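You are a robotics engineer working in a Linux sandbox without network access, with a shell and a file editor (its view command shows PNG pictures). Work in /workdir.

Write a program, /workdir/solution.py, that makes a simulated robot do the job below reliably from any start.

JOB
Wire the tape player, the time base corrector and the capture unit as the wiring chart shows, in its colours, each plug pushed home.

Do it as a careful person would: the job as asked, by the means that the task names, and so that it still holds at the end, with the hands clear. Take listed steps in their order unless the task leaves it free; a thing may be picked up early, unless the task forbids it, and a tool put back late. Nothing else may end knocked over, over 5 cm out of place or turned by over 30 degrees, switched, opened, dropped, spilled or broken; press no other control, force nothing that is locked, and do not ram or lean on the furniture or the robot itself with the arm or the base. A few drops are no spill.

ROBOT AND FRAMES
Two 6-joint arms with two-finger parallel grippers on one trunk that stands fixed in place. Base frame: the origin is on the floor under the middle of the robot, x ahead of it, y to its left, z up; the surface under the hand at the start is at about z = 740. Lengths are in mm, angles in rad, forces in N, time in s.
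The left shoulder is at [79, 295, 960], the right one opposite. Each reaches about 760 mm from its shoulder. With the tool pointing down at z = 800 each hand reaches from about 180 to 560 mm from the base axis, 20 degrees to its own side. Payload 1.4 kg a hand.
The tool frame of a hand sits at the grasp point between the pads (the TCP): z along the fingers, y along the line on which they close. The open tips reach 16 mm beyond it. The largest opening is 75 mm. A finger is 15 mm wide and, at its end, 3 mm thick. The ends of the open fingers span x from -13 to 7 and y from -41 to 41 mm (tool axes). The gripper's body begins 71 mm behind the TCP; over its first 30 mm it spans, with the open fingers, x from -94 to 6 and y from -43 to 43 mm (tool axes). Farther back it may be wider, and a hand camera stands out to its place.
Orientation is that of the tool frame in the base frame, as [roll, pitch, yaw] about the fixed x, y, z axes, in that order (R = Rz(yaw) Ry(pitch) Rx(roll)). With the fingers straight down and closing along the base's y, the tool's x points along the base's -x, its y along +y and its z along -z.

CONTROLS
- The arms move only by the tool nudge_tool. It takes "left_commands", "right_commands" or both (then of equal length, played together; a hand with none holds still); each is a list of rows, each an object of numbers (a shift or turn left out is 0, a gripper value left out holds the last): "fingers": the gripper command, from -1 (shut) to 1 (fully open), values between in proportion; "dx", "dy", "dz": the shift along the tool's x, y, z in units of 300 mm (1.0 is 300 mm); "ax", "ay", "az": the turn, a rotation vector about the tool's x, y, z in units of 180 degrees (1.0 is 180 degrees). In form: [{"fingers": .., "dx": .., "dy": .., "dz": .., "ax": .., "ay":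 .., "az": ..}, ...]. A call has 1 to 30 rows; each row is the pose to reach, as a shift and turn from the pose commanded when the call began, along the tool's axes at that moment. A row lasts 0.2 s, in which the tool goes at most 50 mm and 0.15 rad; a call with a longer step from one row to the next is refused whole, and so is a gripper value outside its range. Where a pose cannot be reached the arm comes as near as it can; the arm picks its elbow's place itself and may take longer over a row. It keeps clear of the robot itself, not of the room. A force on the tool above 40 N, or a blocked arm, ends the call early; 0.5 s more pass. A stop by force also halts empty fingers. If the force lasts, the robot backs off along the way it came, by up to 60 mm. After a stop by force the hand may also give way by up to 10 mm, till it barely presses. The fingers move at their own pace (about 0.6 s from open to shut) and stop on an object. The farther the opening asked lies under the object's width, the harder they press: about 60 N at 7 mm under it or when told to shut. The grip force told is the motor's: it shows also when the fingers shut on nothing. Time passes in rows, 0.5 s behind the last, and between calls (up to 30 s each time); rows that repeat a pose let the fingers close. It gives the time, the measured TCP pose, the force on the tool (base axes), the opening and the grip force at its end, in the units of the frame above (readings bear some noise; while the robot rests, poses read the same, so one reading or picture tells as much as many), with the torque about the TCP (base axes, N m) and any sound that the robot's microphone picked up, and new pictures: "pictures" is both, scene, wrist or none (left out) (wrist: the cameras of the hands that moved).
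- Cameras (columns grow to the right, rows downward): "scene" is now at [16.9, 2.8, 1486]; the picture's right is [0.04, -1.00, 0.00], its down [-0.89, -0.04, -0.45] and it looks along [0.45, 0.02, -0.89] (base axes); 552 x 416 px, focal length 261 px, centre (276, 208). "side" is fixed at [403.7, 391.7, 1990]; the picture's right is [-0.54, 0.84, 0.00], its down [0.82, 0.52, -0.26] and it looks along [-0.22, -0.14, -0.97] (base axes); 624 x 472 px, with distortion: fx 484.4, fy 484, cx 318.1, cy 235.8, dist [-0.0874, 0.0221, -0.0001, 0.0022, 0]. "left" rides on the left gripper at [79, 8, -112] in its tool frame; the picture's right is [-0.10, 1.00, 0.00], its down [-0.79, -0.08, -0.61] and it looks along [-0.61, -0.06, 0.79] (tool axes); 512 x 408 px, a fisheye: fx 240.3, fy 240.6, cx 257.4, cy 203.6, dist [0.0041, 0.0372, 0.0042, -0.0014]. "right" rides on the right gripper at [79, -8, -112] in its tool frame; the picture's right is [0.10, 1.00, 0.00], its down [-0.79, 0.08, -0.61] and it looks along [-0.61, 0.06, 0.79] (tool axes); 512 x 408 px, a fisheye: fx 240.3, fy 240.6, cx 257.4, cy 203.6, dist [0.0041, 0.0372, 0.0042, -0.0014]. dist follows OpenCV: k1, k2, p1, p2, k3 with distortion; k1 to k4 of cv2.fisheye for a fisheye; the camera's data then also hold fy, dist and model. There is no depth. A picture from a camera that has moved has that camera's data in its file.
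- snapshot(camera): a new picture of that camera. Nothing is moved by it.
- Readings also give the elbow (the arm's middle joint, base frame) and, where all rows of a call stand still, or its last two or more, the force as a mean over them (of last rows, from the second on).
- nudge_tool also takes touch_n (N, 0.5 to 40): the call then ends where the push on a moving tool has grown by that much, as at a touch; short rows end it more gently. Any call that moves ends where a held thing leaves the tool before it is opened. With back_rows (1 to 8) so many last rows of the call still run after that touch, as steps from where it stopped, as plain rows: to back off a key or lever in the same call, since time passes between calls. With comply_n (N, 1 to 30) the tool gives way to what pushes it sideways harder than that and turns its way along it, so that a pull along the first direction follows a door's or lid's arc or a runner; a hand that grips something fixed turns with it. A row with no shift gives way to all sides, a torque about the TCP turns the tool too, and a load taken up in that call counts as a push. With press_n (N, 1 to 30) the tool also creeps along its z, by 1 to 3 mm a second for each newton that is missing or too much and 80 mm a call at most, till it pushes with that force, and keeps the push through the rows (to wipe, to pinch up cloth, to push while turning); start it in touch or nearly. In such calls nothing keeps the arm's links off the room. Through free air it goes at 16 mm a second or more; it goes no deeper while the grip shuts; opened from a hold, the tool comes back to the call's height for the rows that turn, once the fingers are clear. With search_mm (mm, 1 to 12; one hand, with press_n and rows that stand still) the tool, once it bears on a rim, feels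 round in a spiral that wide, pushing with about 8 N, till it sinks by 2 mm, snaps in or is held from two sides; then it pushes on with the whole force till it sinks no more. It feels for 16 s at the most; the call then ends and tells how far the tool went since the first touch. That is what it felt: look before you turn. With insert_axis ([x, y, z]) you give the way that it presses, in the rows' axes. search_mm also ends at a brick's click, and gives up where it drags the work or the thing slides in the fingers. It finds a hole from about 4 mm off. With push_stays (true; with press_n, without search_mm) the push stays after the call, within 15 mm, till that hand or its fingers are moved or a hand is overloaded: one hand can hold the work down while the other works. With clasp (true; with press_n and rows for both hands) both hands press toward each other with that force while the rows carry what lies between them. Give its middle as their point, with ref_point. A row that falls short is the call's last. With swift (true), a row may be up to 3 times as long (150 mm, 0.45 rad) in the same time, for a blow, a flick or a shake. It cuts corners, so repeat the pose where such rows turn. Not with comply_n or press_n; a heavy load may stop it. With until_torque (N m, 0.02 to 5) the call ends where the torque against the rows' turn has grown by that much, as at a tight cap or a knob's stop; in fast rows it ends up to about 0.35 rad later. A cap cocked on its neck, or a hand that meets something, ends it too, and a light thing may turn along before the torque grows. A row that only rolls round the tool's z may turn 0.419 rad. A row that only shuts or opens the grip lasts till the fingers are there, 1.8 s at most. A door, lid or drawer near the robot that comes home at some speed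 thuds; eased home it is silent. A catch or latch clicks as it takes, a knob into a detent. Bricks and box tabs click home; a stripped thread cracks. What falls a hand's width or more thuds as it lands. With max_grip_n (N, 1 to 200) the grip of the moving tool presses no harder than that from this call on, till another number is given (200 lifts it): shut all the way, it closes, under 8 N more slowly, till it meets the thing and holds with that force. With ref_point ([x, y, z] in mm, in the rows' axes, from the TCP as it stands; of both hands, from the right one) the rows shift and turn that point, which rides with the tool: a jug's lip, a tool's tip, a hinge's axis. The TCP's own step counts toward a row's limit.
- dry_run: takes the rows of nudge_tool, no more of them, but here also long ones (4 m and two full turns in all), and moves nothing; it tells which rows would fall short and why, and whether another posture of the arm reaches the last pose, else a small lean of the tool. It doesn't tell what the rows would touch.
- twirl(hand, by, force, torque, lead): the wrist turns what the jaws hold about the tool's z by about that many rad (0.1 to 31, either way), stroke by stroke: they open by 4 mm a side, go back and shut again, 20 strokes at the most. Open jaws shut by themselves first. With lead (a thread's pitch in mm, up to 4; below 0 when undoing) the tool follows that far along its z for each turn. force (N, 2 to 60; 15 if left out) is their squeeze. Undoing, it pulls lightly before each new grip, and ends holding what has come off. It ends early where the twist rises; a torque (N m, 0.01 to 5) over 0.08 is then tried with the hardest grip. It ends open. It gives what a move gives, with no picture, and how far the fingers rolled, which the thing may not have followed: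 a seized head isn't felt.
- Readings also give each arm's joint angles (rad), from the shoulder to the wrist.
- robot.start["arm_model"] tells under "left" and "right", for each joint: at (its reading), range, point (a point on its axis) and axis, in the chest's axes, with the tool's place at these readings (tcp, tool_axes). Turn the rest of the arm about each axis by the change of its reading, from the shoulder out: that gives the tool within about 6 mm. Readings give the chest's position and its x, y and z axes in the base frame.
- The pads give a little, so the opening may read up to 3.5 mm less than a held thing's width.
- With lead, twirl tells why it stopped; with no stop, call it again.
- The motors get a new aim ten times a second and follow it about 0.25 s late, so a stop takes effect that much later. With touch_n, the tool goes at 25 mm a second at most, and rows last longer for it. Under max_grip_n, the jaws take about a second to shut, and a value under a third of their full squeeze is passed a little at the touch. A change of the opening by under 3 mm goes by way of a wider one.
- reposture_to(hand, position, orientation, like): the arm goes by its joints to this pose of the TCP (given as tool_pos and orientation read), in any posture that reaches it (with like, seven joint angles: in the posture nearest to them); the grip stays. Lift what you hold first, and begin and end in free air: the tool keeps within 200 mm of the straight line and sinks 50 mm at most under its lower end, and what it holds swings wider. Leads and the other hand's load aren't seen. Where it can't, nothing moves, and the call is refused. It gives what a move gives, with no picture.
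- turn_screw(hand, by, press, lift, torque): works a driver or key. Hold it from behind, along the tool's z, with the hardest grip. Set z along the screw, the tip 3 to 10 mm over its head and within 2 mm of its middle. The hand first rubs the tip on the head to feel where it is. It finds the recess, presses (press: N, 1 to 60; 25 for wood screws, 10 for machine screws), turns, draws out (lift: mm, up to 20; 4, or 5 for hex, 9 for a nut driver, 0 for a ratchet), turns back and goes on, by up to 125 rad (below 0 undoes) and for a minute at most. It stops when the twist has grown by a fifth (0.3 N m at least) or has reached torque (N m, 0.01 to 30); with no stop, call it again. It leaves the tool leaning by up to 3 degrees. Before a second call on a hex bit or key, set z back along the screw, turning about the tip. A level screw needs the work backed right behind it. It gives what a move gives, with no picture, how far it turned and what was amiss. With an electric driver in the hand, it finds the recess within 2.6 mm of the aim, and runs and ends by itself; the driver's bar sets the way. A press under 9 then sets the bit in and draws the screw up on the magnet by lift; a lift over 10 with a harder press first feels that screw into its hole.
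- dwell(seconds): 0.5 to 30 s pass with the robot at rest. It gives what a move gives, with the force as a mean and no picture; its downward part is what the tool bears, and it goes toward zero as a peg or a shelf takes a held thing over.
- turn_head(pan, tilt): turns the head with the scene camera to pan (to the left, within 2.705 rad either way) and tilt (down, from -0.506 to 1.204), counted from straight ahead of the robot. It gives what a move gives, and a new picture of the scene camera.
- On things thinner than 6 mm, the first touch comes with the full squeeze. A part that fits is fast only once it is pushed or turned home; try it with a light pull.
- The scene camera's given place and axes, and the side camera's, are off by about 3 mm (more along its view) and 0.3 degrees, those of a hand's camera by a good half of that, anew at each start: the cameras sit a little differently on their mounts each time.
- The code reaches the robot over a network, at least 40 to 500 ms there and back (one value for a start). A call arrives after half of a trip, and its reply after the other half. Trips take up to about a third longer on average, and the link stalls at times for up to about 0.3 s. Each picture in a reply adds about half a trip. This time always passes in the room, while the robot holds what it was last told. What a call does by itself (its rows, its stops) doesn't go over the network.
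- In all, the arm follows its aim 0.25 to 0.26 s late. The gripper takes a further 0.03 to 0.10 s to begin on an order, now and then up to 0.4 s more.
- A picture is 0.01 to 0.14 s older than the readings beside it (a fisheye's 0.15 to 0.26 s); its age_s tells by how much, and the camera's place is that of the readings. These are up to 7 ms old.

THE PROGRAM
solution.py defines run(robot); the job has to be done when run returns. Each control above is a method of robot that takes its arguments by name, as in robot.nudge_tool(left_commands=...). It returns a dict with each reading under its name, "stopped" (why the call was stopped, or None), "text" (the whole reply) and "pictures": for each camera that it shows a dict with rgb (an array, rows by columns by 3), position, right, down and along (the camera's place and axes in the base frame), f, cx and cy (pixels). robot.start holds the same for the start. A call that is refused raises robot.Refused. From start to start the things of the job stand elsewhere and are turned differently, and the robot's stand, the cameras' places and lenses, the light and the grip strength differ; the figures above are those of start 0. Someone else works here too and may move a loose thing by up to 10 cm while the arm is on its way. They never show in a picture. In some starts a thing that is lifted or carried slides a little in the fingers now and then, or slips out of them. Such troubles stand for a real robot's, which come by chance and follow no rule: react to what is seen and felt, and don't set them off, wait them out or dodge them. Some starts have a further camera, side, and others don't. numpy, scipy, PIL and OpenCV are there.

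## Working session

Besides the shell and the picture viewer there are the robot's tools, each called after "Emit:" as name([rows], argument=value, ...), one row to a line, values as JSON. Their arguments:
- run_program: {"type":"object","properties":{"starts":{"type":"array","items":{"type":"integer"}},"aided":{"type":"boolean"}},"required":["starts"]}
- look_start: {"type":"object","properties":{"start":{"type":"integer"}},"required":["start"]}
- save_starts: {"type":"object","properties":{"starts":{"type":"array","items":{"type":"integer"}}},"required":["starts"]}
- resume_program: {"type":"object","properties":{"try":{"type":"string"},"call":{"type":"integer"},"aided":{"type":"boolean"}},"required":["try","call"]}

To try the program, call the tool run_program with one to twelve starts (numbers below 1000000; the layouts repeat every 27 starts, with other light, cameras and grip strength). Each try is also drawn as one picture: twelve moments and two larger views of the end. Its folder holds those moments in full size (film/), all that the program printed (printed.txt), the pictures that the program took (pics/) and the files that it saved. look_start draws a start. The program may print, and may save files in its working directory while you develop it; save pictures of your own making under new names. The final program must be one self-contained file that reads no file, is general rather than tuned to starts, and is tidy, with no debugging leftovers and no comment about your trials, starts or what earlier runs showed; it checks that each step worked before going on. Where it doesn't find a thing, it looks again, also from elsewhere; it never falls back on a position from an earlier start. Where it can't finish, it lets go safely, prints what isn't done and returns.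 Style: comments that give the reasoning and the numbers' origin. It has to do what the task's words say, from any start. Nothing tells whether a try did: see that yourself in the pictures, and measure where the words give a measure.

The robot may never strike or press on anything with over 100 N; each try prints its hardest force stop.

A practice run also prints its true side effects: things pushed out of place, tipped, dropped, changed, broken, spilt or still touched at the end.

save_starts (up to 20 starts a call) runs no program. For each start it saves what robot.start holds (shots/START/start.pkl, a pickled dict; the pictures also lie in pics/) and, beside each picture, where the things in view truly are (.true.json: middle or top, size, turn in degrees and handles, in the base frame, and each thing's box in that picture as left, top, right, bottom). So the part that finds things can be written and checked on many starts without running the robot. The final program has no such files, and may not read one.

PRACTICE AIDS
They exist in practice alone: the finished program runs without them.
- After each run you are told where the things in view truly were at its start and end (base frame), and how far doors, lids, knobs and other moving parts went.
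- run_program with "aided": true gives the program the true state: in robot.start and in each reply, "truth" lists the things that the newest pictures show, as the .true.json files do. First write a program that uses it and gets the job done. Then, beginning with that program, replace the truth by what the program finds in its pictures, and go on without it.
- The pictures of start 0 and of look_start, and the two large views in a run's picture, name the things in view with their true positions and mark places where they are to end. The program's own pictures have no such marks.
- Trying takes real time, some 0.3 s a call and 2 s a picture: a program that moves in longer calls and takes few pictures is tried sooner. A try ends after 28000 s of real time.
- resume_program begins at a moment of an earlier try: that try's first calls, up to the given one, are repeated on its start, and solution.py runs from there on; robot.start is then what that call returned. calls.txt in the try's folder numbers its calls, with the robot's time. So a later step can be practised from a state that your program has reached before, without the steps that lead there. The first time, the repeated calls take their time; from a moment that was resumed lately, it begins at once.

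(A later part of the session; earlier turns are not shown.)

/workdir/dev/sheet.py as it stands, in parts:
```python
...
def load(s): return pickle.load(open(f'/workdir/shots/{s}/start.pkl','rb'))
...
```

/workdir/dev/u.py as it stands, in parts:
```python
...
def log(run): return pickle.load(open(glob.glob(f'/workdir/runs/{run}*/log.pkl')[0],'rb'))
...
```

```bash
cd /workdir/dev; cat parts/50_rig.py parts/60_hands.py parts/70_job.py
```

```text
# ---------------------------------------------------------------- moving and looking

ROW_STEP, ROW_TURN = 30.0, 0.10  # per row; friction take-up is added, and the limits are 50 mm and 0.15 rad


class Rig:
    """The robot with both arms calibrated against the row of units."""

    def __init__(self, robot):
        self.robot = robot
        self.arms = {side: Arm(robot.start, side) for side in SIDES}
        self.row = Row(self.arms.values())

    def send(self, arm, aims, fingers=None, touching=False, **options):
        """Plays joint-angle commands as rows, and keeps track of where the command stands."""
        p0, R0 = arm.chain(arm.aim)[:2]
        rows = []
        for aim in aims:
            p, R = arm.chain(aim)[:2]
            values = np.r_[R0.T @ (p - p0) / 300, rotvec(R0.T @ R) / np.pi]
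            rows.append(dict(zip(("dx", "dy", "dz", "ax", "ay", "az"), values.tolist())))
        if fingers is not None:
            rows[0]["fingers"] = float(np.clip(fingers / 37.5 - 1, -1, 1))
        reply = self.robot.nudge_tool(**{arm.side + "_commands": rows}, **options)
        before = arm.q
        for each in self.arms.values():
            each.read(reply)
        went = arm.q - before
        arm.sense = np.where(np.abs(went) > 0.003, np.sign(went), arm.sense)
        arm.aim = arm.q if reply["stopped"] else aims[-1]
        slack = arm.aim - arm.q
        if not touching and not reply["stopped"]:
            # In free air a joint that moved trails its command by its friction. What it trails more or less
            # corrects both that figure and the reckoned command, which goes astray over long ways.
            moved = (np.abs(went) > 0.005) & (np.abs(slack) > 0.3 * arm.lag)
            arm.sense = np.where(moved, np.sign(slack), arm.sense)
            surprise = moved * (slack - arm.lag * arm.sense)
            far = np.abs(went).max() > 0.1
            if not far:
                arm.lag = np.clip(arm.lag + 0.1 * surprise * arm.sense, 0.7 * FRICTION, 1.4 * FRICTION)
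            arm.aim = arm.q + np.clip(slack - (0.7 if far else 0.4) * surprise, -1.4 * arm.lag, 1.4 * arm.lag)
        note("send", arm.side, len(aims), "slack", np.degrees(slack), "F", arm.force, "w", arm.width, reply["stopped"])  #DEV
        return reply

    def aims_along(self, arm, path):
        """Commands that lead the joints along a path of angles in spite of their friction."""
        aims, slack, last, mark = [arm.aim], arm.aim - arm.q, arm.q, arm.q
        for q in path:
            way = np.where(np.abs(q - mark) > 0.003, np.sign(q - mark), 0)
            mark = np.where(way, q, mark)
            taken_up = np.where(way, arm.lag * way, slack)  # a joint that turns round first crosses its dead band
            for goal in ([last + taken_up] if np.abs(taken_up - slack).max() > 0.012 else []) + [q + taken_up]:
                aims += self.steps(arm, aims[-1], goal)
            slack, last = taken_up, q
        return aims[1:]

    def path_to(self, arm, poses, step=ROW_STEP):
        """Joint angles along straight lines through the poses, and the worst miss."""
        (p0, R0), q, path, worst = arm.pose(), arm.q, [], 0.0
        for p1, R1 in poses:
            turn = rotvec(R1 @ R0.T)
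            count = int(max(np.linalg.norm(p1 - p0) / step, np.linalg.norm(turn) / ROW_TURN)) + 1
            for t in np.arange(1, count + 1) / count:
                q, miss = arm.solve(p0 + t * (p1 - p0), rot(t * turn) @ R0, q)
                path.append(q)
                worst = max(worst, miss)
            p0, R0 = p1, R1
        return path, worst

    def follow(self, arm, path, fingers=None, **options):
        """Moves along a path of joint angles; gives the last reply."""
        while True:
            aims = self.aims_along(arm, path[:14])
            count = 14
            while len(aims) > 27:
                count -= 2
                aims = self.aims_along(arm, path[:count])
            path = path[count:]
            reply = self.send(arm, aims + aims[-1:] * 3, fingers, **options)  # three more rows let it come to rest
            if reply["stopped"] or not path:
                return reply

    def move(self, arm, *poses, fingers=None, within=None, step=ROW_STEP, **options):
        """Moves through poses (position, axes); with within (mm), corrects until it is that near."""
        reply = self.follow(arm, self.path_to(arm, poses, step)[0], fingers, **options)
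        p, R = poses[-1]
        for _ in range(5 if within else 0):
            at, axes = arm.pose()
            note("  off", at - p, np.degrees(rotvec(axes @ R.T)))  #DEV
            if reply["stopped"] or max(np.linalg.norm(at - p), 60 * np.linalg.norm(rotvec(axes @ R.T))) < within:
                break
            reply = self.follow(arm, [arm.solve(p, R)[0]], **options)
        return reply

    def travel(self, arm, p, R, fingers=None, held=None):
        """Goes up, across and down to a pose, by the lowest way that keeps clear of everything."""
        p0, R0 = arm.pose()
        outline = hand_outline(max(arm.width, fingers or 0), held)
        ends = np.array([stance_of(R0), stance_of(R)])
        for stance, at in zip(ends, (p0, p)):  # the hand must turn the way that its last joint can
            bearing = heading_of(at - arm.base)
            stance[0] = bearing + wrap(stance[0] - bearing)
        best = None
        for height, detour in product((810, 860, 910, 1030), (False, True)):
            first, last = (np.r_[at[:2], max(at[2], height)] for at in (p0, p))
            middle = (first + last) / 2
            if detour:  # through the free strip between the robot and the row
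                middle[:2] = 340, 0.6 * middle[1]
            path, miss = self.path_to(arm, [(first, R0), (middle, hand_axes(*ends.mean(0))), (last, R), (p, R)])
            aloft = [pose for pose in map(arm.pose, path) if pose[0][2] > height - 15]
            room = min([clearance(self.row, *pose, outline) for pose in aloft], default=0)
            merit = min(room, 15) - max(miss - 15, 0) / 3
            if best is None or merit > best[0] + 3:
                best = merit, path
                note("  way", height, detour, "room", room, "miss", miss)  #DEV
            if merit > 12:
                break
        return self.follow(arm, best[1], fingers)

    def push(self, arm, stages, at):
        """Leads the tool through stages (position, axes, force in N) while it bears on something at the point at.

        The joints are springs, the wrist's so soft that 10 N would pitch the hand by 13 degrees.
        So each is wound up by just the torque it will have to bear, and by its friction.
        """
        q, way, aims = arm.q, np.zeros(6), [arm.aim]
        for p, R, force in stages:
            last, q = q, arm.solve(p, R, q)[0]
            if np.abs(q - last).max() > 5e-4:
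                way = np.clip((q - last) / (0.3 * np.abs(q - last).max()), -1, 1)
            _, _, axes, points = arm.real_chain(q)
            torque = np.cross(axes, at - points) @ force / 1000
            aims += self.steps(arm, aims[-1], q + arm.lag * way + torque / STIFFNESS)
        return self.send(arm, (aims[1:] + aims[-1:] * 2)[:30], touching=True)

    def relax(self, arm):
        """Takes all strain off the arm where it stands."""
        self.send(arm, self.steps(arm, arm.aim, arm.q) + [arm.q], touching=True)

    @staticmethod
    def steps(arm, start, goal, pace=1.0):
        """Commands from start to goal, each within a row's limits of the one before."""
        (p0, R0), (p1, R1) = arm.chain(start)[:2], arm.chain(goal)[:2]
        count = int(max(np.linalg.norm(p1 - p0) / 45, np.linalg.norm(rotvec(R0.T @ R1)) / 0.135) / pace) + 1
        return list(np.linspace(start, goal, count + 1)[1:])

    def grip(self, arm, opening, **options):
        """Sets the fingers (mm) and waits for them."""
        return self.send(arm, [arm.aim] * 3, opening, touching=True, **options)

    def look(self, arm, calibrate=True, search=False):
        """A picture from the hand at rest; whatever it shows of the row improves the calibration."""
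        view = View(self.robot.snapshot(camera=arm.side)["pictures"][arm.side], arm)
        view.marks = self.row.fix(view, search) if calibrate else 0
        view.row_place, view.cal = self.row.place, arm.cal.copy()  #DEV
        note("look", arm.side, view.marks, "tcp", view.tcp, view=view)  #DEV
        return view


# ---------------------------------------------------------------- taking, laying down, plugging in

HELD_WIDTH = (10.0, 15.0)  # the 14 mm body reads 12.5 between the soft pads; with a cable beside it, over 15
TIP_REACH = 21.0  # how far the fingertips stand ahead of the TCP at PLUG_TILT, with a millimetre to spare


def holds(arm):
    return HELD_WIDTH[0] < arm.width < HELD_WIDTH[1]


def plugs_near(view, plug, radius, height=LYING_Z):
    return find_plugs(view, lambda points: np.linalg.norm((points - plug.middle)[:, :2], axis=1) < radius, height)


def refit_held(view, held):
    """The plug in the hand, measured anew across the line of sight; only a touch can tell how far off it is."""
    plug = held.carried_to(view.tcp, view.tool)
    side = view.tool[:, 1]
    lift = unit(np.cross(plug.middle - view.eye, side))
    return fit_plug([view], plug, [1.5 * side, 2 * lift], []).relative_to(view.tcp, view.tool)


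class Hands:
    """Moves single plugs."""

    def __init__(self, rig, planner):
        self.rig, self.row, self.planner = rig, rig.row, planner

    def let_go(self, arm, opening=26.0):
        """Takes the strain off the arm, opens the fingers a little and lifts them clear."""
        self.rig.relax(arm)
        self.rig.grip(arm, opening)
        p, R = arm.pose()
        self.rig.move(arm, (p + 25 * UP, R), (p + 60 * UP - 10 * self.row.inward, R), step=12)

    def pick(self, plug, grasp):
        """Takes a plug from the table. Gives its pose in the hand, or None with the fingers open and clear."""
        rig, arm = self.rig, grasp.arm
        p, R = grasp.pose(plug)
        rig.travel(arm, p + 95 * UP, R, fingers=OPENING)
        high = rig.look(arm)
        seen = plugs_near(high, plug, 55)
        same = [other for other in seen if other.colour == plug.colour and other.axis @ plug.axis > 0.8]
        note("hover", plug, seen)  #DEV
        if not same:
            return None
        nearest = min(same, key=lambda other: np.linalg.norm(other.middle - plug.middle))
        plug = fit_lying(high, nearest)
        if not self.planner.allows(grasp, plug, strict=False):
            return None
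        # Beside another plug, open only so far that the finger enters the groove between the two.
        spacing = min([np.linalg.norm(other.middle - plug.middle) for other in seen if other is not nearest], default=99)
        opening = float(np.clip(2 * spacing - 20, 21, OPENING))
        p, R = grasp.pose(plug, opening)
        rig.move(arm, (p + 24 * UP, R), fingers=opening, within=2.5)
        plug, disagreement = triangulate(high, rig.look(arm, calibrate=False), plug)
        note("low", plug, disagreement)  #DEV
        if disagreement > 5 or abs(plug.joint[2] - LYING_Z) > 12:  # it has been moved meanwhile
            rig.move(arm, (p + 60 * UP, R))
            return None
        p, R = grasp.pose(plug, opening)
        rig.move(arm, (p - UP, R), within=2.5, step=8, touching=True)
        note("down", (arm.pose()[0] - p) @ hand_axes(stance_of(R)[0], 0) * [-1, 1, -1])  #DEV
        rig.grip(arm, 0)
        if not holds(arm):
            self.let_go(arm, opening)
            return None
        # Closing has centred the plug between the pads and set it parallel to them.
        held = plug.relative_to(*arm.pose())
        prior = Plug(held.colour, held.middle * [1, 0, 1] - unit(held.axis * [1, 0, 1]) * BODY_END / 2, held.axis * [1, 0, 1])
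        held = refit_held(rig.look(arm, calibrate=False), prior)
        note("HELD", prior.joint, prior.axis, held.joint, arm.width)  #DEV
        _LOG.setdefault("held", []).append((len(_LOG["views"]) - 1, prior.__dict__, held.__dict__))  #DEV
        return held

    def lay_down(self, grasp, held, spot):
        """Carries the plug to a place on the table and leaves it there. Gives where it should be."""
        rig, arm = self.rig, grasp.arm
        R = hand_axes(spot.heading + round(grasp.turn / np.pi) * np.pi, grasp.tilt)
        p = spot.middle - R @ held.middle
        p[2] = max(p[2], TABLE_Z - (hand_outline(14) @ R.T)[:, 2].min() - 1)
        rig.travel(arm, p + 30 * UP, R, held=held)
        if holds(arm):
            rig.look(arm)
            rig.move(arm, (p, R), within=3, step=10, touching=True)
        plug = held.carried_to(*arm.pose())
        self.let_go(arm)
        return plug


class Insertion:
    """Puts the plug in one hand into one socket."""

    def __init__(self, rig, arm, held, socket, lean):
        self.rig, self.row, self.arm, self.held, self.socket, self.lean = rig, rig.row, arm, held, socket, lean

    def pose(self, right, gap, up):
        """The tool's pose that has the plug square to the panel and its tip so far from the socket's mouth."""
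        R = hand_axes(self.row.heading, PLUG_TILT, self.lean)
        R = rot(np.cross(R @ self.held.axis, self.row.inward)) @ R
        return self.row.point(SOCKET_S[self.socket] + right, gap, SOCKET_Z + up) - R @ self.held.tip, R

    def tip(self):
        """The inverse of pose(), for the arm as it stands."""
        place = self.row.local(self.held.carried_to(*self.arm.pose()).tip)
        return np.array(place) - [SOCKET_S[self.socket], 0, SOCKET_Z]

    def press(self, place, *forces):
        """Leads the tip toward a place while it presses on the panel; gives whether the plug snapped in."""
        stages = [(*self.pose(*place), force * self.row.inward) for force in forces]
        reply = self.rig.push(self.arm, stages, self.row.point(SOCKET_S[self.socket]))
        note("  press", np.array(place), forces, "tip", self.tip(), "F", self.arm.force)  #DEV
        return "snap" in reply["text"]

    def stroke(self, right):
        """Lands the tip above the hole and draws it down the panel. Gives the panel's gap, and whether it caught."""
        rig, arm = self.rig, self.arm
        rig.move(arm, self.pose(right, 16, 4.5))
        if holds(arm):
            self.held = refit_held(rig.look(arm), self.held)
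            rig.move(arm, self.pose(right, 6, 4.5), within=1.3)
        if not holds(arm):
            return None, False
        rig.look(arm)
        note("STROKE", self.socket, right, "tip", self.tip(), "held", self.held.joint)  #DEV
        rig.move(arm, self.pose(right, -2, 4.5), touching=True)
        note("  land", self.tip())  #DEV
        for force in (1.5, 3, 4):
            self.press((right, self.tip()[1] - 1.5, 4.5), force)
        face, stalls = self.tip()[1], 0
        for _ in range(10):
            _, gap, up = self.tip()
            if gap < face - 2 or stalls >= 2:
                return face, True
            if up < -5:
                break
            self.press((right, gap - 1, up - 2), 4)
            stalls = stalls + 1 if self.tip()[2] > up - 0.6 else 0
        return face, False

    def drive(self, face):
        """Pushes ever harder while the plug doesn't advance; gives whether it snapped in."""
        force = 6
        while force <= 21 and holds(self.arm):
            right, gap, up = self.tip()
            if self.press((right, gap - 3, up), force):
                return True
            if gap - self.tip()[1] < 1.5:
                if force >= 12 and self.tip()[1] > face - 2.5:
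                    return False
                force += 3
        return False

    def run(self):
        """Gives "home", "partly" (it sticks in the socket), "missed" or "lost"."""
        rig, arm = self.rig, self.arm
        rig.travel(arm, *self.pose(0, 40, 12), held=self.held)
        if holds(arm):
            rig.look(arm)
        for right in (0, 2.2, -2.2, 0, 4.4, -4.4, 1, -1):
            if not holds(arm):
                return "lost"
            face, caught = self.stroke(right)
            if caught and self.drive(face):
                rig.relax(arm)  #DEV
                rig.look(arm)  #DEV
                note("HOME", self.socket, self.held.colour, arm.side, "face", face, "tip", self.tip())  #DEV
                _LOG.setdefault("home", []).append((len(_LOG["views"]) - 1, self.socket, self.held.__dict__, face, self.tip()))  #DEV
                return "home"
            if not holds(arm):
                return "lost"
            if self.tip()[1] < face - 5:
                return "partly"
            rig.relax(arm)
        return "missed"


# ---------------------------------------------------------------- the job

# The wiring chart: colour, the socket nearer to where the lead lies, and the other one.
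# The two yellow leads are told apart by the half of the table that they lie on.
WIRING = [("yellow", "player VIDEO OUT", "corrector VIDEO IN"),
          ("yellow", "capture VIDEO IN", "corrector VIDEO OUT"),
          ("red", "capture R IN", "player R OUT"),
          ("white", "player L OUT", "capture L IN")]
SOCKET_NAMES = [s[0] for s in SOCKETS]


class Job:
    def __init__(self, robot):
        self.rig = Rig(robot)
        self.row, self.planner = self.rig.row, Planner(self.rig)
        self.hands = Hands(self.rig, self.planner)

    def park(self, arm):
        """High and to its own side: above the chart and out of the other arm's way."""
        p = np.array([230, 400 * arm.sign, 1045])
        if np.linalg.norm(arm.pose()[0] - p) > 60:
            self.rig.travel(arm, p, hand_axes(0, 0))

    def use(self, arm):
        for other in self.rig.arms.values():
            if other is not arm:
                self.park(other)

    def calibrate(self, arm):
        """Looks at the row with this hand until it is recognised."""
        self.use(arm)
        for x, y, z, tilt in ((340, 120, 910, 33), (330, 0, 900, 33), (330, 220, 920, 30), (300, 60, 960, 15)):
            self.rig.move(arm, (np.array([x, y * arm.sign, z]), hand_axes(0, np.radians(tilt))))
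            if self.rig.look(arm, search=True).marks >= 6:
                return True
        return False

    def survey(self, place):
        """A picture of the table round a place, from the arm on that side."""
        arm = self.rig.arms["left" if place[1] > 0 else "right"]
        self.use(arm)
        R, outline = hand_axes(self.row.heading, 0), hand_outline(75)
        p = np.r_[np.clip(place[0] - 40, 240, 420), place[1], 900]
        while abs(p[1]) > 100 and not (clearance(self.row, p, R, outline) > 15 and arm.reaches(p, R, 0.05)):
            p[:2] += 15 * unit([300, 0] - p[:2])
        self.rig.travel(arm, p, R, fingers=75)
        return self.rig.look(arm)

    def loose_plugs(self, view, colour):
        seated = view.pixels(self.row.point(SOCKET_S[list(self.row.plugged)], 30))

        def counts(points):
            apart = np.linalg.norm(view.pixels(points)[:, None] - seated, axis=2).min(1, initial=99)
            return on_open_table(self.row, points) & (apart > 10)

        return [plug for plug in find_plugs(view, counts) if plug.colour == colour and plug.score > 0.72]

    def search(self, colour, left, expected):
        """Loose plugs of a lead that lies in the left or right half, the likeliest first, and their picture."""
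        places = [(s if left else 540 - s, out) for s, out in ((20, 110), (20, 220), (-60, 20), (200, 130), (500, 130))]
        for place in ([] if expected is None else [expected]) + [self.row.point(*place) for place in places]:
            view = self.survey(place)
            plugs = self.loose_plugs(view, colour)
            note("survey", place, plugs)  #DEV
            if expected is not None:
                plugs.sort(key=lambda plug: np.linalg.norm(plug.middle - expected))
            if colour == "yellow" and sum(SOCKETS[i][1] == colour for i in self.row.plugged) < 2:
                plugs = [plug for plug in plugs if (self.row.local(plug.middle)[0] < ROW_MIDDLE) == left
                         or expected is not None and np.linalg.norm(plug.middle - expected) < 120]
            if plugs:
                return [fit_lying(view, plug) for plug in plugs[:2]], view
        return [], None

    def connect(self, colour, left, socket):
        """Brings one plug of a lead into a socket; gives whether it is in."""
        expected = None
        for _ in range(8):
            plugs, view = self.search(colour, left, expected)
            if not plugs:
                return False
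            if expected is not None:
                plugs = plugs[:1]
            clutter = Clutter(view)
            plans = [(plug, *plan) for plug in plugs for plan in [self.planner.plan(plug, socket, clutter)] if plan]
            if not plans:
                return False
            plug, grasp, spot = min(plans, key=lambda plan: plan[2] is not None)
            note("PLAN", socket, plug, grasp.arm.side, np.degrees(grasp[1:]), spot, spot and clutter.around(spot))  #DEV
            arm, expected = grasp.arm, plug.middle
            self.use(arm)
            held = self.hands.pick(plug, grasp)
            if held is None:
                note("PICK FAILED", arm.width)  #DEV
                continue
            if spot is None:
                outcome = Insertion(self.rig, arm, held, socket, self.planner.leans(socket)[arm]).run()
                note("OUTCOME", socket, outcome)  #DEV
                if outcome != "missed":
                    expected = arm.pose()[0]
                    self.hands.let_go(arm)
                    if outcome == "lost":
                        continue
                    self.row.plugged.add(socket)
                    self.rig.look(arm)  #DEV
                    return True
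                spot = self.planner.resting_place(colour, [grasp], socket, clutter)[1]
            expected = self.hands.lay_down(grasp, held, spot).middle
        return False


def run(robot):
    job = Job(robot)
    if not all(job.calibrate(job.rig.arms[side]) for side in ("right", "left")):
        print("Nothing is wired: the units were not found.")
        return
    for colour, near, far in WIRING:
        left = SOCKET_S[SOCKET_NAMES.index(near)] < ROW_MIDDLE
        for name in (near, far):
            if not job.connect(colour, left, SOCKET_NAMES.index(name)):
                print(f"Not done: {colour} plug into {name}.")
    for arm in job.rig.arms.values():
        job.park(arm)
```

```bash
cd /workdir/dev; cat devlog.py u.py s.sh x8.py a2.py; ls ../runs
```

```text
import pickle as _pickle, traceback as _tb, copy as _copy
_LOG = dict(calls=[], views=[], notes=[], pic=0)
np.set_printoptions(suppress=True, linewidth=200, precision=2)
def note(*a, view=None):
    t = [c for c in _LOG['calls'] if 'time_s' in c[2]]
    s = f"[{len(_LOG['calls'])} {t[-1][2]['time_s'] if t else 0:.0f}s] " + ' '.join(f'{x:.2f}' if isinstance(x, float) else str(x) for x in a)
    if view is not None:
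        s += f" V{len(_LOG['views'])}"; view.n = len(_LOG['views']); view.call = len(_LOG['calls'])
        _LOG['views'].append({k: _copy.deepcopy(v) for k, v in view.__dict__.items() if k not in ('arm', 'smooth', 'free')} | dict(side=view.arm.side))
    _LOG['notes'].append(s)
class _Rob:
    def __init__(s, r): s._r = r; s.start = r.start; s.Refused = r.Refused
    def __getattr__(s, name):
        def f(**k):
            r = getattr(s._r, name)(**k)
            _LOG['calls'].append((name, k, {a: b for a, b in dict(r).items() if a != 'pictures'}))
            for l in r.get('text', '').splitlines():
                if not l.startswith(('time_s', 'left_', 'right_', 'chest', 'head pan', 'left joints', 'right joints', 'truth', 'stops so far')) and name != 'snapshot': note('   TEXT', l[:300])
            return r
        return f
def logged(run):
    def wrapped(robot):
        try: run(_Rob(robot))
        except SystemExit: pass
        except BaseException:
            note(_tb.format_exc()); print(_tb.format_exc()[-150:])
        finally:
            _LOG['start'] = {a: b for a, b in dict(robot.start).items() if a != 'pictures'}
            open('notes.txt', 'w').write('\n'.join(_LOG['notes']) + '\n'); _pickle.dump(_LOG, open('log.pkl', 'wb'))
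    return wrapped
import pickle,cv2,numpy as np,glob,json,os
def log(run): return pickle.load(open(glob.glob(f'/workdir/runs/{run}*/log.pkl')[0],'rb'))
def sheet(ims,fn,n=3,labels=None,scale=1):
    out=[]
    for i,im in enumerate(ims):
        im=np.ascontiguousarray(im[:,:,::-1]).copy()
        if scale!=1: im=cv2.resize(im,None,fx=scale,fy=scale,interpolation=cv2.INTER_CUBIC if scale>1 else cv2.INTER_AREA)
        if labels: cv2.putText(im,str(labels[i]),(5,18),0,0.55,(0,0,255),2)
        out.append(im)
    H=max(i.shape[0] for i in out); W=max(i.shape[1] for i in out)
    out=[cv2.copyMakeBorder(i,0,H-i.shape[0],0,W-i.shape[1],0) for i in out]
    while len(out)%n: out.append(out[0]*0)
    cv2.imwrite('/workdir/dev/v/'+fn,np.vstack([np.hstack(out[i:i+n]) for i in range(0,len(out),n)]))
from scipy.spatial.transform import Rotation as Ro
from scipy.optimize import least_squares
np.set_printoptions(suppress=True,linewidth=170,precision=2)
def camR(p): return Ro.from_matrix(np.array([p['right'],p['down'],p['along']]).T).as_matrix()
def projc(p,c):
    if p.get('model')=='fisheye':
        r=np.hypot(c[...,0],c[...,1])+1e-9; th=np.arctan2(r,c[...,2]); k=p['dist']
        d=th*(1+k[0]*th**2+k[1]*th**4+k[2]*th**6+k[3]*th**8)
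        return np.stack([p['cx']+p['f']*d*c[...,0]/r,p['cy']+p['fy']*d*c[...,1]/r],-1)
    x=c[...,0]/c[...,2]; y=c[...,1]/c[...,2]
    if 'dist' in p:
        k1,k2,p1,p2,k3=p['dist']; r2=x*x+y*y; g=1+k1*r2+k2*r2**2+k3*r2**3
        x,y=x*g+2*p1*x*y+p2*(r2+2*x*x),y*g+p1*(r2+2*y*y)+2*p2*x*y
    return np.stack([p['cx']+p['f']*x,p['cy']+p.get('fy',p['f'])*y],-1)
def proj(p,X,R=None,t=None):
    R=camR(p) if R is None else R; t=p['position'] if t is None else t
    return projc(p,(np.asarray(X,float)-t)@R)
def rect(p,o,a,b,ra,rb,s,R=None,t=None):
    A,B=np.meshgrid(np.arange(*ra,s),np.arange(*rb,s))
    X=np.array(o)+A[...,None]*np.array(a)+B[...,None]*np.array(b)
    u=proj(p,X,R,t).astype(np.float32)
    return cv2.remap(p['rgb'],u[...,0],u[...,1],cv2.INTER_CUBIC)
def truth0(st):
    seen={}
    for f in glob.glob(f'/workdir/shots/{st%27}/pics/*.true.json'):
        for t in json.load(open(f))['things']: seen[(t['name'],tuple(t['centre']))]=t
    return list(seen.values())
def plugs0(st):
    out=[]
    for t in truth0(st):
        if 'plug' in t['name']:
            c=np.array(t['centre']); a=np.radians(t['yaw']+90); d=np.array([np.cos(a),np.sin(a),0]); d*=np.sign(d[1]*c[1]); out.append((t['name'].split()[0],c,d))
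    return out
def LOG(run): return pickle.load(open(sorted(glob.glob(f'/workdir/runs/{run}*/log.pkl'))[0],'rb'))
def views(L):
    import sol
    out=[]
    for d in L['views']:
        v=sol.View.__new__(sol.View); v.__dict__.update(d); v.free=v.outside_hand()
        v.smooth=np.dstack([cv2.GaussianBlur(v.rgb.astype(np.float32),(0,0),0.6),v.free]); out.append(v)
    return out
def outline(v,plug,half=45,scale=4,c=None):
    c=v.pixels(plug.middle) if c is None else c; g=(np.arange(2*half*scale)+.5)/scale-half
    U=np.stack(np.meshgrid(g+c[0],g+c[1]),-1).astype(np.float32)
    im=cv2.remap(v.rgb,U[...,0],U[...,1],cv2.INTER_CUBIC); im=(255*(im/255)**.7).astype(np.uint8)
    sh,_=plug.cover(v.eye,v.rays(U.reshape(-1,2)),.05/240); lab=np.where(sh.max(0)>.5,sh.argmax(0),9).reshape(U.shape[:2]).astype(np.uint8)
    e=(lab!=np.roll(lab,1,0))|(lab!=np.roll(lab,1,1)); im[e]=(0,255,0); return im
#!/bin/bash
# s.sh RUN [pattern] : key lines of a run's notes
grep -h "${2:-PLAN\|FAILED\|OUTCOME\|STROKE\|HOME\|TEXT\|rror\|Refused}" /workdir/runs/$1*/notes.txt | grep -v "TEXT stops so far\|heard: snap$\|arm was blocked; the comm" | sed 's/  */ /g; s/ p0.0//g; s/ 747\. \]/]/g' | cut -c1-${3:-150}
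class Ex(Insertion):
    def true(s): 
        F=-s.arm.force@s.row.inward; return s.tip()+[0,.3*F,-.18*F]
    def scrub(s,c,N,T,r):
        I=s.row.inward; Y=direction(s.row.heading-np.pi/2); g=s.tip()[1]; st=[]
        for k in range(26):
            f=k*np.pi/4; a=min(1,(k+2)/22)
            st.append((*s.pose(c[0]+r*a*np.cos(f),g-.3*N*0,c[1]+.18*N+r*a*np.sin(f)),N*I+T*(.5+.5*a)*(-np.sin(f)*Y+np.cos(f)*UP)))
        s.rig.push(s.arm,st,s.row.point(SOCKET_S[s.socket]))
    def run(s):
        rig,arm=s.rig,s.arm; rng=np.random.default_rng(int(arm.q[0]*1e4)%1000)
        rig.travel(arm,*s.pose(0,40,12),held=s.held); s.held=refit_held(rig.look(arm),s.held)
        V=[(4,0,0),(2,.8,3),(4,1.6,3),(4,2.8,3),(2,1.8,3),(6,3.2,3)]
        for k in range(42):
            if not holds(arm): break
            N,T,r=V[k%6]; f=rng.uniform(0,6.3); d=4.5*rng.uniform(0,1)**.7; c=(d*np.cos(f),d*np.sin(f))
            rig.move(arm,s.pose(c[0],10,c[1])); 
            if k%2==0: rig.look(arm)
            rig.move(arm,s.pose(c[0],3,c[1]),within=2)
            rig.move(arm,s.pose(c[0],-3.5,c[1]),touching=True); land=s.tip()
            t=s.tip(); s.press((t[0],t[1]-.6,t[2]),1,2); l2=s.true(); F2=arm.force
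            if T: s.scrub(c,N,T,r)
            sc=s.true(); Fs=arm.force
            for F in ((4,6),(8,),(8,)):
                t=s.tip(); snap=s.press((t[0],t[1]-2,t[2]),*F)
                if snap or s.true()[1]<-7: break
            end=s.true(); _LOG.setdefault('trials',[]).append(dict(v=k%6,c=c,land=land,l2=l2,sc=sc,end=end,F2=F2,Fs=Fs,Fe=arm.force,snap=snap))
            rig.relax(arm)
            for F in (0,-1,-2,-3,-4,-5,-6,-8,-10,-12,-14):
                t=s.tip(); s.press((t[0],t[1]+6,t[2]),F)
                if s.tip()[1]>0: break
        raise SystemExit
Insertion=Ex
from u import *
import sys
T=[]
for d in sorted(glob.glob(f'/workdir/runs/{sys.argv[1]}_*')):
    L=pickle.load(open(d+'/log.pkl','rb')); tr=L.get('trials',[])
    if not tr: continue
    g=np.array([t['end'][1] for t in tr]); face=np.median([t['l2'][1] for t in tr])
    ok=g<face-2.7; h=np.median([t['end'][[0,2]] for t,o in zip(tr,ok) if o],0)
    print(d[-9:],'face %.1f'%face,'hole',h,'sd',np.std([t['end'][[0,2]] for t,o in zip(tr,ok) if o],0),'depths',np.sort(g-face).round(1))
    for t,o in zip(tr,ok): t['ok']=o; t['h']=h; t['face']=face; t['d']=np.linalg.norm(t['l2'][[0,2]]-h); t['dc']=np.linalg.norm(np.array(t['c'])-h); T.append(t)
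print('land err',np.mean([t['l2'][[0,2]]-t['c'] for t in T],0),np.std([t['l2'][[0,2]]-t['c'] for t in T],0),'F2',np.mean([t['F2'] for t in T],0))
for v in sorted({t['v'] for t in T}):
    S=[t for t in T if t['v']==v]; out=f'v{v} '
    for key in ('d','dc'):
        for a,b in ((0,1.5),(1.5,2.5),(2.5,3.5),(3.5,4.5),(4.5,12)):
            s=[t['ok'] for t in S if a<=t[key]<b]; out+=f'{sum(s):2d}/{len(s):<2d} '
        out+=' | '
    F=[t for t in S if not t['ok']]
    print(out,'fail end-c',np.mean([t['sc'][[0,2]]-t['c'] for t in F],0),np.std([t['sc'][[0,2]]-t['c'] for t in F],0),'moved %.1f'%np.mean([np.linalg.norm((t['sc']-t['l2'])[[0,2]]) for t in F]),'Fs',np.mean([t['Fs'] for t in F],0).round(1))
002_start1
004_start0
005_start0
005_start1
005_start14
005_start17
006_start0
007_start0
008_start0
009_start0
010_start0
011_start0
012_start0
013_start0
013_start9
014_start0
014_start10
014_start20
014_start9
015_start10
015_start20
015_start24
015_start26
015_start37
015_start9
```

```bash
cd /workdir/dev; ./s.sh 014_start9 "PLAN\|FAILED\|OUTCOME\|HOME\|rror\|survey" 190; echo; ./s.sh 014_start10 "PLAN\|FAILED\|OUTCOME\|HOME\|rror\|survey" 190 | tail -22
```

```text
[8 23s] survey [427.54 349.48 775. ] [<yellow [437.4 248.8] h65.7 s0.92>]
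[8 23s] PLAN 3 <yellow [438.3 249.1] h63.0 s0.92> left [ 0. 35. 0.] None None
[167 241s] OUTCOME 3 missed
[184 279s] survey [387.46 -25.01 747.93] [<yellow [ 433.7 -279.2] h-125.7 s0.91>, <yellow [395.5 -33.4] h-55.7 s0.90>, <yellow [ 467.8 -302.1] h-125.7 s0.90>, <yellow [467.1 216.6] h44.3 s0.
[184 279s] PLAN 3 <yellow [395.8 -34.] h-49.2 s0.90> left [ 0. 35. 0.] None None
[290 433s] HOME 3 yellow left face -5.80 tip [ 0.2 -13.13 -0.81]
[290 433s] OUTCOME 3 home
[296 444s] survey [427.46 348.83 775. ] []
[298 451s] survey [317.47 349.87 775. ] []
[300 457s] survey [518.22 427.97 775. ] [<yellow [495.9 233.7] h55.7 s0.90>]
[300 457s] PLAN 5 <yellow [496. 234.3] h44.9 s0.90> left [ 0. 15. -30.] <yellow [404.2 16.4] h64.5 s0.00> 0.01
[312 482s] PICK FAILED 27.90
[314 487s] survey [504.17 242.44] [<yellow [502.5 229.8] h24.3 s0.81>]
[317 501s] survey [ 422.69 -151.15 775. ] [<yellow [ 433.6 -276.5] h-122.9 s0.90>, <yellow [ 468.3 -298.8] h-122.9 s0.89>, <yellow [ 442.1 -198.5] h-57.1 s0.79>, <yellow [501.3 222.7] h44.3 
[317 501s] PLAN 6 <yellow [ 434.4 -277.9] h-122.9 s0.90> right [12. -8. 0.] <yellow [374.4 -41.5] h-0.2 s0.00> 0.00
[341 552s] survey [386.13 -41.61 750.04] [<yellow [375.2 -40.2] h-2.9 s0.92>, <yellow [ 424.9 -235.8] h-92.9 s0.88>, <yellow [500.5 227.3] h34.3 s0.81>]
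[341 552s] PLAN 6 <yellow [375.7 -41.1] h2.3 s0.92> right [ 0. 35. 0.] None None
[511 778s] OUTCOME 6 missed
[519 795s] survey [386.84 -79.78 747.91] [<yellow [371.5 -79.7] h-2.9 s0.92>, <yellow [ 420.5 -226.9] h-82.9 s0.87>, <yellow [498.5 226.9] h34.3 s0.82>]
[519 795s] PLAN 6 <yellow [372.6 -79.9] h0.8 s0.92> right [ 0. 35. 0.] None None
[681 1013s] OUTCOME 6 missed
[689 1030s] survey [387.61 -42.73 746.69] [<yellow [372.7 -45.6] h0.0 s0.90>, <yellow [ 419.6 -210.4] h-85.7 s0.89>, <yellow [502.5 228.3] h34.3 s0.82>]
[689 1030s] PLAN 6 <yellow [374.1 -44.7] h1.5 s0.90> right [ 0. 35. 0.] None None
[846 1240s] OUTCOME 6 missed
[859 1264s] survey [390.94 -79.01 749.5 ] [<yellow [379.3 -79.4] h-5.7 s0.92>, <yellow [ 419.1 -207.4] h-75.7 s0.86>, <yellow [502.2 228.8] h34.3 s0.82>]
[859 1264s] PLAN 6 <yellow [379.9 -79.7] h-0.9 s0.92> right [ 0. 35. 0.] None None
[1033 1503s] OUTCOME 6 missed
[1042 1522s] survey [389.3 -41.52 747.49] [<yellow [374.9 -41.5] h-2.9 s0.91>, <yellow [ 423.7 -201.1] h-82.9 s0.87>, <yellow [500.6 228.2] h34.3 s0.81>]
[1042 1522s] PLAN 6 <yellow [375.7 -41.1] h0.9 s0.91> right [ 0. 35. 0.] None None
[1200 1735s] OUTCOME 6 missed
[1213 1760s] survey [392.23 -78.91 750.65] [<yellow [378.6 -81.9] h-5.7 s0.92>, <yellow [ 423.3 -199.4] h-75.7 s0.87>, <yellow [501.9 228.3] h34.3 s0.83>]
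[1213 1760s] PLAN 6 <yellow [379.4 -81.4] h-2.1 s0.92> right [ 0. 35. 0.] None None
[1376 1980s] OUTCOME 6 missed
[1386 2001s] survey [388.15 -41.9 745.93] [<yellow [372.6 -43.2] h-2.9 s0.92>, <yellow [ 424. -192.5] h-82.9 s0.88>, <yellow [500.6 228.8] h34.3 s0.80>]
[1386 2001s] PLAN 6 <yellow [373.5 -43.1] h-0.0 s0.92> right [ 0. 35. 0.] None None
[1551 2220s] OUTCOME 6 missed
[1563 2243s] survey [ 424.73 -150.04 775. ] [<yellow [ 423.8 -198.3] h-75.7 s0.89>, <yellow [376. -84.7] h-5.7 s0.87>, <yellow [501.2 224.3] h47.1 s0.79>]
[1563 2243s] PLAN 4 <yellow [ 424.1 -198.5] h-72.5 s0.89> left [ 0. 35. 0.] None None
[1724 2468s] OUTCOME 4 missed
[1735 2495s] survey [387.85 -22.37 749.23] [<yellow [374.3 -16.5] h-15.7 s0.93>, <yellow [336.4 -27.5] h-5.7 s0.89>, <yellow [501.7 227.9] h34.3 s0.81>]
[1735 2495s] PLAN 4 <yellow [375. -17.2] h-13.9 s0.93> left [ 0. 35. 0.] None None
[1767 2550s] HOME 4 yellow left face -5.32 tip [ 0.41 -12.56 2.17]
[1767 2550s] OUTCOME 4 home
[1775 2568s] survey [ 424.5 -150.07 775. ] [<red [441.2 -98.2] h-85.7 s0.86>, <red [ 464.1 -105.] h-82.9 s0.84>]
[1775 2568s] PLAN 8 <red [442.3 -98.7] h-81.3 s0.86> left [ 0. 35. 0.] None None
[1965 2841s] OUTCOME 8 missed
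[1980 2875s] survey [ 386.47 -158.31 744.84] [<red [ 465.5 -134.3] h-132.9 s0.92>, <red [ 374.8 -163.4] h-65.7 s0.88>]
[1980 2875s] PLAN 8 <red [ 376.7 -162.9] h-65.8 s0.88> right [ 0. 35. 0.] None None
[2024 2943s] HOME 8 red right face 0.95 tip [ -0.79 -26.74 -1.5 ]
[2024 2943s] OUTCOME 8 home
[2030 2953s] survey [ 424.15 -150.32 775. ] [<red [ 467.5 -134.6] h-134.3 s0.89>]
[2030 2953s] PLAN 1 <red [ 467.6 -135.5] h-136.2 s0.89> left [ 0. 15. 20.] <red [406.2 237.8] h44.7 s0.00> 0.05
[2051 2998s] PICK FAILED 21.00
[2055 3013s] survey [ 459.3 -143.5] [<red [ 484. -148.2] h-122.9 s0.91>]
[2058 3023s] survey [426.77 349.69 775. ] [<white [325.3 330.8] h102.9 s0.94>, <white [368.6 324.9] h92.9 s0.93>]
[2058 3023s] PLAN 0 <white [324.7 330.4] h100.0 s0.94> left [ 0. 35. 0.] None None
[2115 3111s] HOME 0 white left face -3.22 tip [ 0.37 -31.04 0.84]
[2115 3111s] OUTCOME 0 home
[2121 3121s] survey [427.11 349.61 775. ] [<white [362.4 383.] h112.9 s0.93>]
[2121 3121s] PLAN 7 <white [362.4 382.8] h118.0 s0.93> left [-6. 35. 0.] None None
[2299 3369s] OUTCOME 7 missed
[2315 3405s] survey [390.61 -87.64 754. ] [<white [387. -84.5] h10.0 s0.94>, <white [431.5 -69.] h115.7 s0.77>, <white [420.1 271.1] h15.7 s0.73>, <white [508.4 254.5] h70.0 s0.72>]
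[2315 3405s] PLAN 7 <white [387.5 -84.7] h12.0 s0.94> right [ 0. 35. 0.] None None
[2386 3506s] OUTCOME 7 partly

[1212 1897s] survey [ 432.17 -244.71] [<red [ 439. -235.1] h-112.9 s0.92>, <red [ 458.9 -246.9] h-115.7 s0.88>]
[1212 1897s] PLAN 8 <red [ 438.6 -235.7] h-112.0 s0.92> right [12. -8. 0.] <red [ 355.6 -221.6] h-0.3 s0.00> 0.00
[1233 1940s] survey [ 368.89 -223.06 748.44] [<red [ 462.8 -246.5] h-115.7 s0.90>, <red [ 366.7 -241.8] h-65.7 s0.89>]
[1233 1940s] PLAN 8 <red [ 368.7 -241.9] h-66.5 s0.89> right [ 0. 35. 0.] None None
[1266 1990s] HOME 8 red right face -2.87 tip [ 0.61 -32.22 -0.31]
[1266 1990s] OUTCOME 8 home
[1272 2000s] survey [ 375.38 -203.78 775. ] []
[1274 2005s] survey [ 265.38 -203.19 775. ] [<red [381.5 0.7] h70.0 s0.72>]
[1274 2005s] PLAN 1 <red [385. 5.5] h67.8 s0.72> left [-12. 35. 0.] None None
[1278 2019s] PICK FAILED 27.40
[1280 2024s] survey [389.39 16.12] [<red [ 447.9 -269.2] h50.0 s0.79>]
[1280 2024s] PLAN 1 <red [ 450.4 -266.9] h63.1 s0.79> right [ 0. 35. -20.] <red [357.4 178.] h-0.3 s0.00> 0.00
[1285 2041s] PICK FAILED 28.20
[1288 2048s] survey [ 455.63 -256.68] [<red [ 461. -248.3] h-115.7 s0.89>]
[1291 2058s] survey [378.09 296.19 775. ] [<white [279.5 277.5] h75.7 s0.93>, <white [316.1 271.6] h62.9 s0.91>, <white [328.3 323.5] h37.1 s0.74>]
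[1291 2058s] PLAN 0 <white [279. 277.9] h80.9 s0.93> left [ 0. 35. 0.] None None
[1345 2142s] HOME 0 white left face -3.82 tip [ -0.07 -31.74 -0.06]
[1345 2142s] OUTCOME 0 home
[1351 2152s] survey [378.15 296.19 775. ] [<white [325. 278.4] h92.9 s0.93>]
[1351 2152s] PLAN 7 <white [323.7 278.3] h91.4 s0.93> left [-6. 35. 0.] None None
[1390 2213s] HOME 7 white left face 0.45 tip [ -1.44 -28.82 2.45]
[1390 2213s] OUTCOME 7 home
```

```bash
cd /workdir/dev; cat > a3.py <<'E'
from u import *
import sys
T=[]
for d in sorted(glob.glob(f'/workdir/runs/{sys.argv[1]}_*')):
    L=pickle.load(open(d+'/log.pkl','rb')); tr=L.get('trials',[])
    if not tr: continue
    g=np.array([t['end'][1] for t in tr]); print(d[-9:],np.sort(g).round(1)); print('   l2',np.sort([t['l2'][1] for t in tr]).round(1))
E
python a3.py 015
```

```text
5_start10 [-5.2 -5.2 -5.1 -5.1 -5.  -5.  -5.  -4.9 -4.9 -4.9 -4.8 -4.8 -4.8 -4.7 -4.7 -4.7 -4.6 -4.6 -4.6 -4.6 -4.6 -4.5 -4.5 -4.5 -4.3 -4.3 -4.2 -4.1 -4.1 -4.  -3.9 -3.9 -3.9
 -3.8 -3.8 -1.2 -1.  -0.5 -0.3 -0.2 -0.1  0.1]
   l2 [-3.5 -3.2 -3.1 -3.1 -2.6 -2.5 -2.5 -2.4 -2.4 -2.3 -2.2 -2.2 -2.2 -2.1 -2.1 -2.1 -2.  -1.9 -1.9 -1.8 -1.8 -1.8 -1.8 -1.7 -1.6 -1.6 -1.6 -1.5 -1.5 -1.5 -1.4 -1.3 -1.2
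 -1.2 -1.1 -1.1 -1.1 -1.1 -1.1 -1.  -0.8 -0.4]
5_start20 [-8.7 -8.3 -8.2 -8.1 -8.  -8.  -7.9 -7.9 -7.9 -7.8 -7.8 -7.8 -7.7 -7.7 -7.7 -7.7 -7.7 -7.6 -7.6 -7.6 -7.5 -7.5 -7.5 -7.4 -7.4 -7.3 -7.3 -7.2 -7.2 -7.1 -7.1 -7.1 -7.
 -5.3 -4.7 -4.6 -4.5 -4.4 -4.3 -4.3 -4.1 -3.9]
   l2 [-6.9 -6.7 -6.2 -6.2 -6.1 -5.9 -5.9 -5.8 -5.6 -5.6 -5.6 -5.5 -5.4 -5.3 -5.2 -5.2 -5.2 -5.1 -5.1 -5.  -5.  -4.9 -4.7 -4.7 -4.7 -4.6 -4.6 -4.5 -4.5 -4.4 -4.3 -4.2 -4.1
 -4.1 -4.1 -4.  -4.  -3.9 -3.8 -3.8 -3.8 -3.6]
5_start24 [-1.7 -0.7 -0.5 -0.5 -0.5 -0.1 -0.   0.1  0.1  0.1  0.3  0.4  0.4  0.5  0.5  0.7  0.7  0.8  0.8  0.9  1.   1.1  1.1  1.1  1.2  1.3  1.4  1.6  1.7  2.   2.1  2.1  2.2
  2.2  2.3  4.2  4.9  5.3  5.4  5.4  5.5  5.8]
   l2 [-0.6 -0.2  0.   0.2  0.6  0.7  0.7  0.9  1.3  1.4  1.5  1.5  1.6  1.6  1.7  1.7  1.7  1.8  2.2  2.2  2.2  2.3  2.5  2.5  2.5  2.7  2.8  2.9  2.9  3.   3.2  3.3  3.3
  3.4  3.8  3.9  4.1  4.1  4.1  4.1  4.3  4.5]
5_start26 [-9.3 -8.8 -8.8 -8.5 -8.4 -8.3 -8.3 -8.2 -8.2 -8.1 -8.1 -8.  -7.8 -7.8 -7.8 -7.4 -7.1 -5.9 -5.5 -5.4 -5.4 -5.2 -5.2 -5.2 -5.1 -5.  -5.  -5.  -5.  -5.  -4.9 -4.9 -4.9
 -4.9 -4.8 -4.7 -4.7 -4.6 -4.6 -4.6 -4.6 -4.5]
   l2 [-6.8 -6.7 -6.  -6.  -5.6 -5.5 -5.4 -5.4 -5.4 -5.4 -5.4 -5.3 -5.2 -5.1 -5.  -5.  -5.  -4.9 -4.9 -4.9 -4.9 -4.9 -4.9 -4.8 -4.8 -4.8 -4.8 -4.8 -4.7 -4.7 -4.7 -4.6 -4.6
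 -4.6 -4.6 -4.6 -4.6 -4.6 -4.6 -4.5 -4.5 -3.8]
5_start37 [-6.6 -6.5 -6.5 -6.5 -6.4 -6.4 -6.4 -6.4 -6.3 -6.3 -6.2 -6.2 -6.2 -6.1 -6.1 -6.1 -6.1 -6.1 -6.1 -6.  -6.  -6.  -6.  -5.9 -5.9 -5.9 -5.8 -5.8 -5.8 -5.7 -5.7 -2.9 -2.6
 -2.5 -2.5 -2.4 -2.2 -2.2 -2.2 -1.7 -1.6 -1.4]
   l2 [-4.3 -4.2 -3.8 -3.8 -3.7 -3.6 -3.5 -3.4 -3.3 -3.3 -3.2 -3.2 -3.2 -3.2 -3.1 -3.  -3.  -3.  -2.9 -2.9 -2.9 -2.9 -2.9 -2.9 -2.9 -2.8 -2.7 -2.6 -2.6 -2.5 -2.5 -2.4 -2.2
 -2.2 -2.1 -2.1 -2.1 -2.  -2.  -1.5 -1.3 -0.8]
15_start9 [-7.  -6.8 -6.5 -6.5 -6.5 -6.5 -6.4 -6.3 -6.3 -6.2 -6.2 -6.2 -6.1 -6.1 -6.1 -6.  -6.  -6.  -5.9 -5.9 -5.9 -5.8 -5.7 -5.7 -5.7 -5.7 -5.5 -5.5 -5.5 -5.2 -5.2 -2.3 -2.2
 -2.  -1.9 -1.8 -1.7 -1.7 -1.4 -1.4 -1.3 -1. ]
   l2 [-4.6 -3.9 -3.8 -3.7 -3.6 -3.5 -3.5 -3.4 -3.3 -3.3 -3.3 -3.3 -3.2 -3.  -3.  -3.  -3.  -2.9 -2.8 -2.8 -2.8 -2.6 -2.6 -2.5 -2.5 -2.5 -2.4 -2.4 -2.3 -2.3 -2.3 -2.2 -2.2
 -2.2 -2.  -1.9 -1.9 -1.6 -1.6 -1.5 -1.4 -1.4]
```

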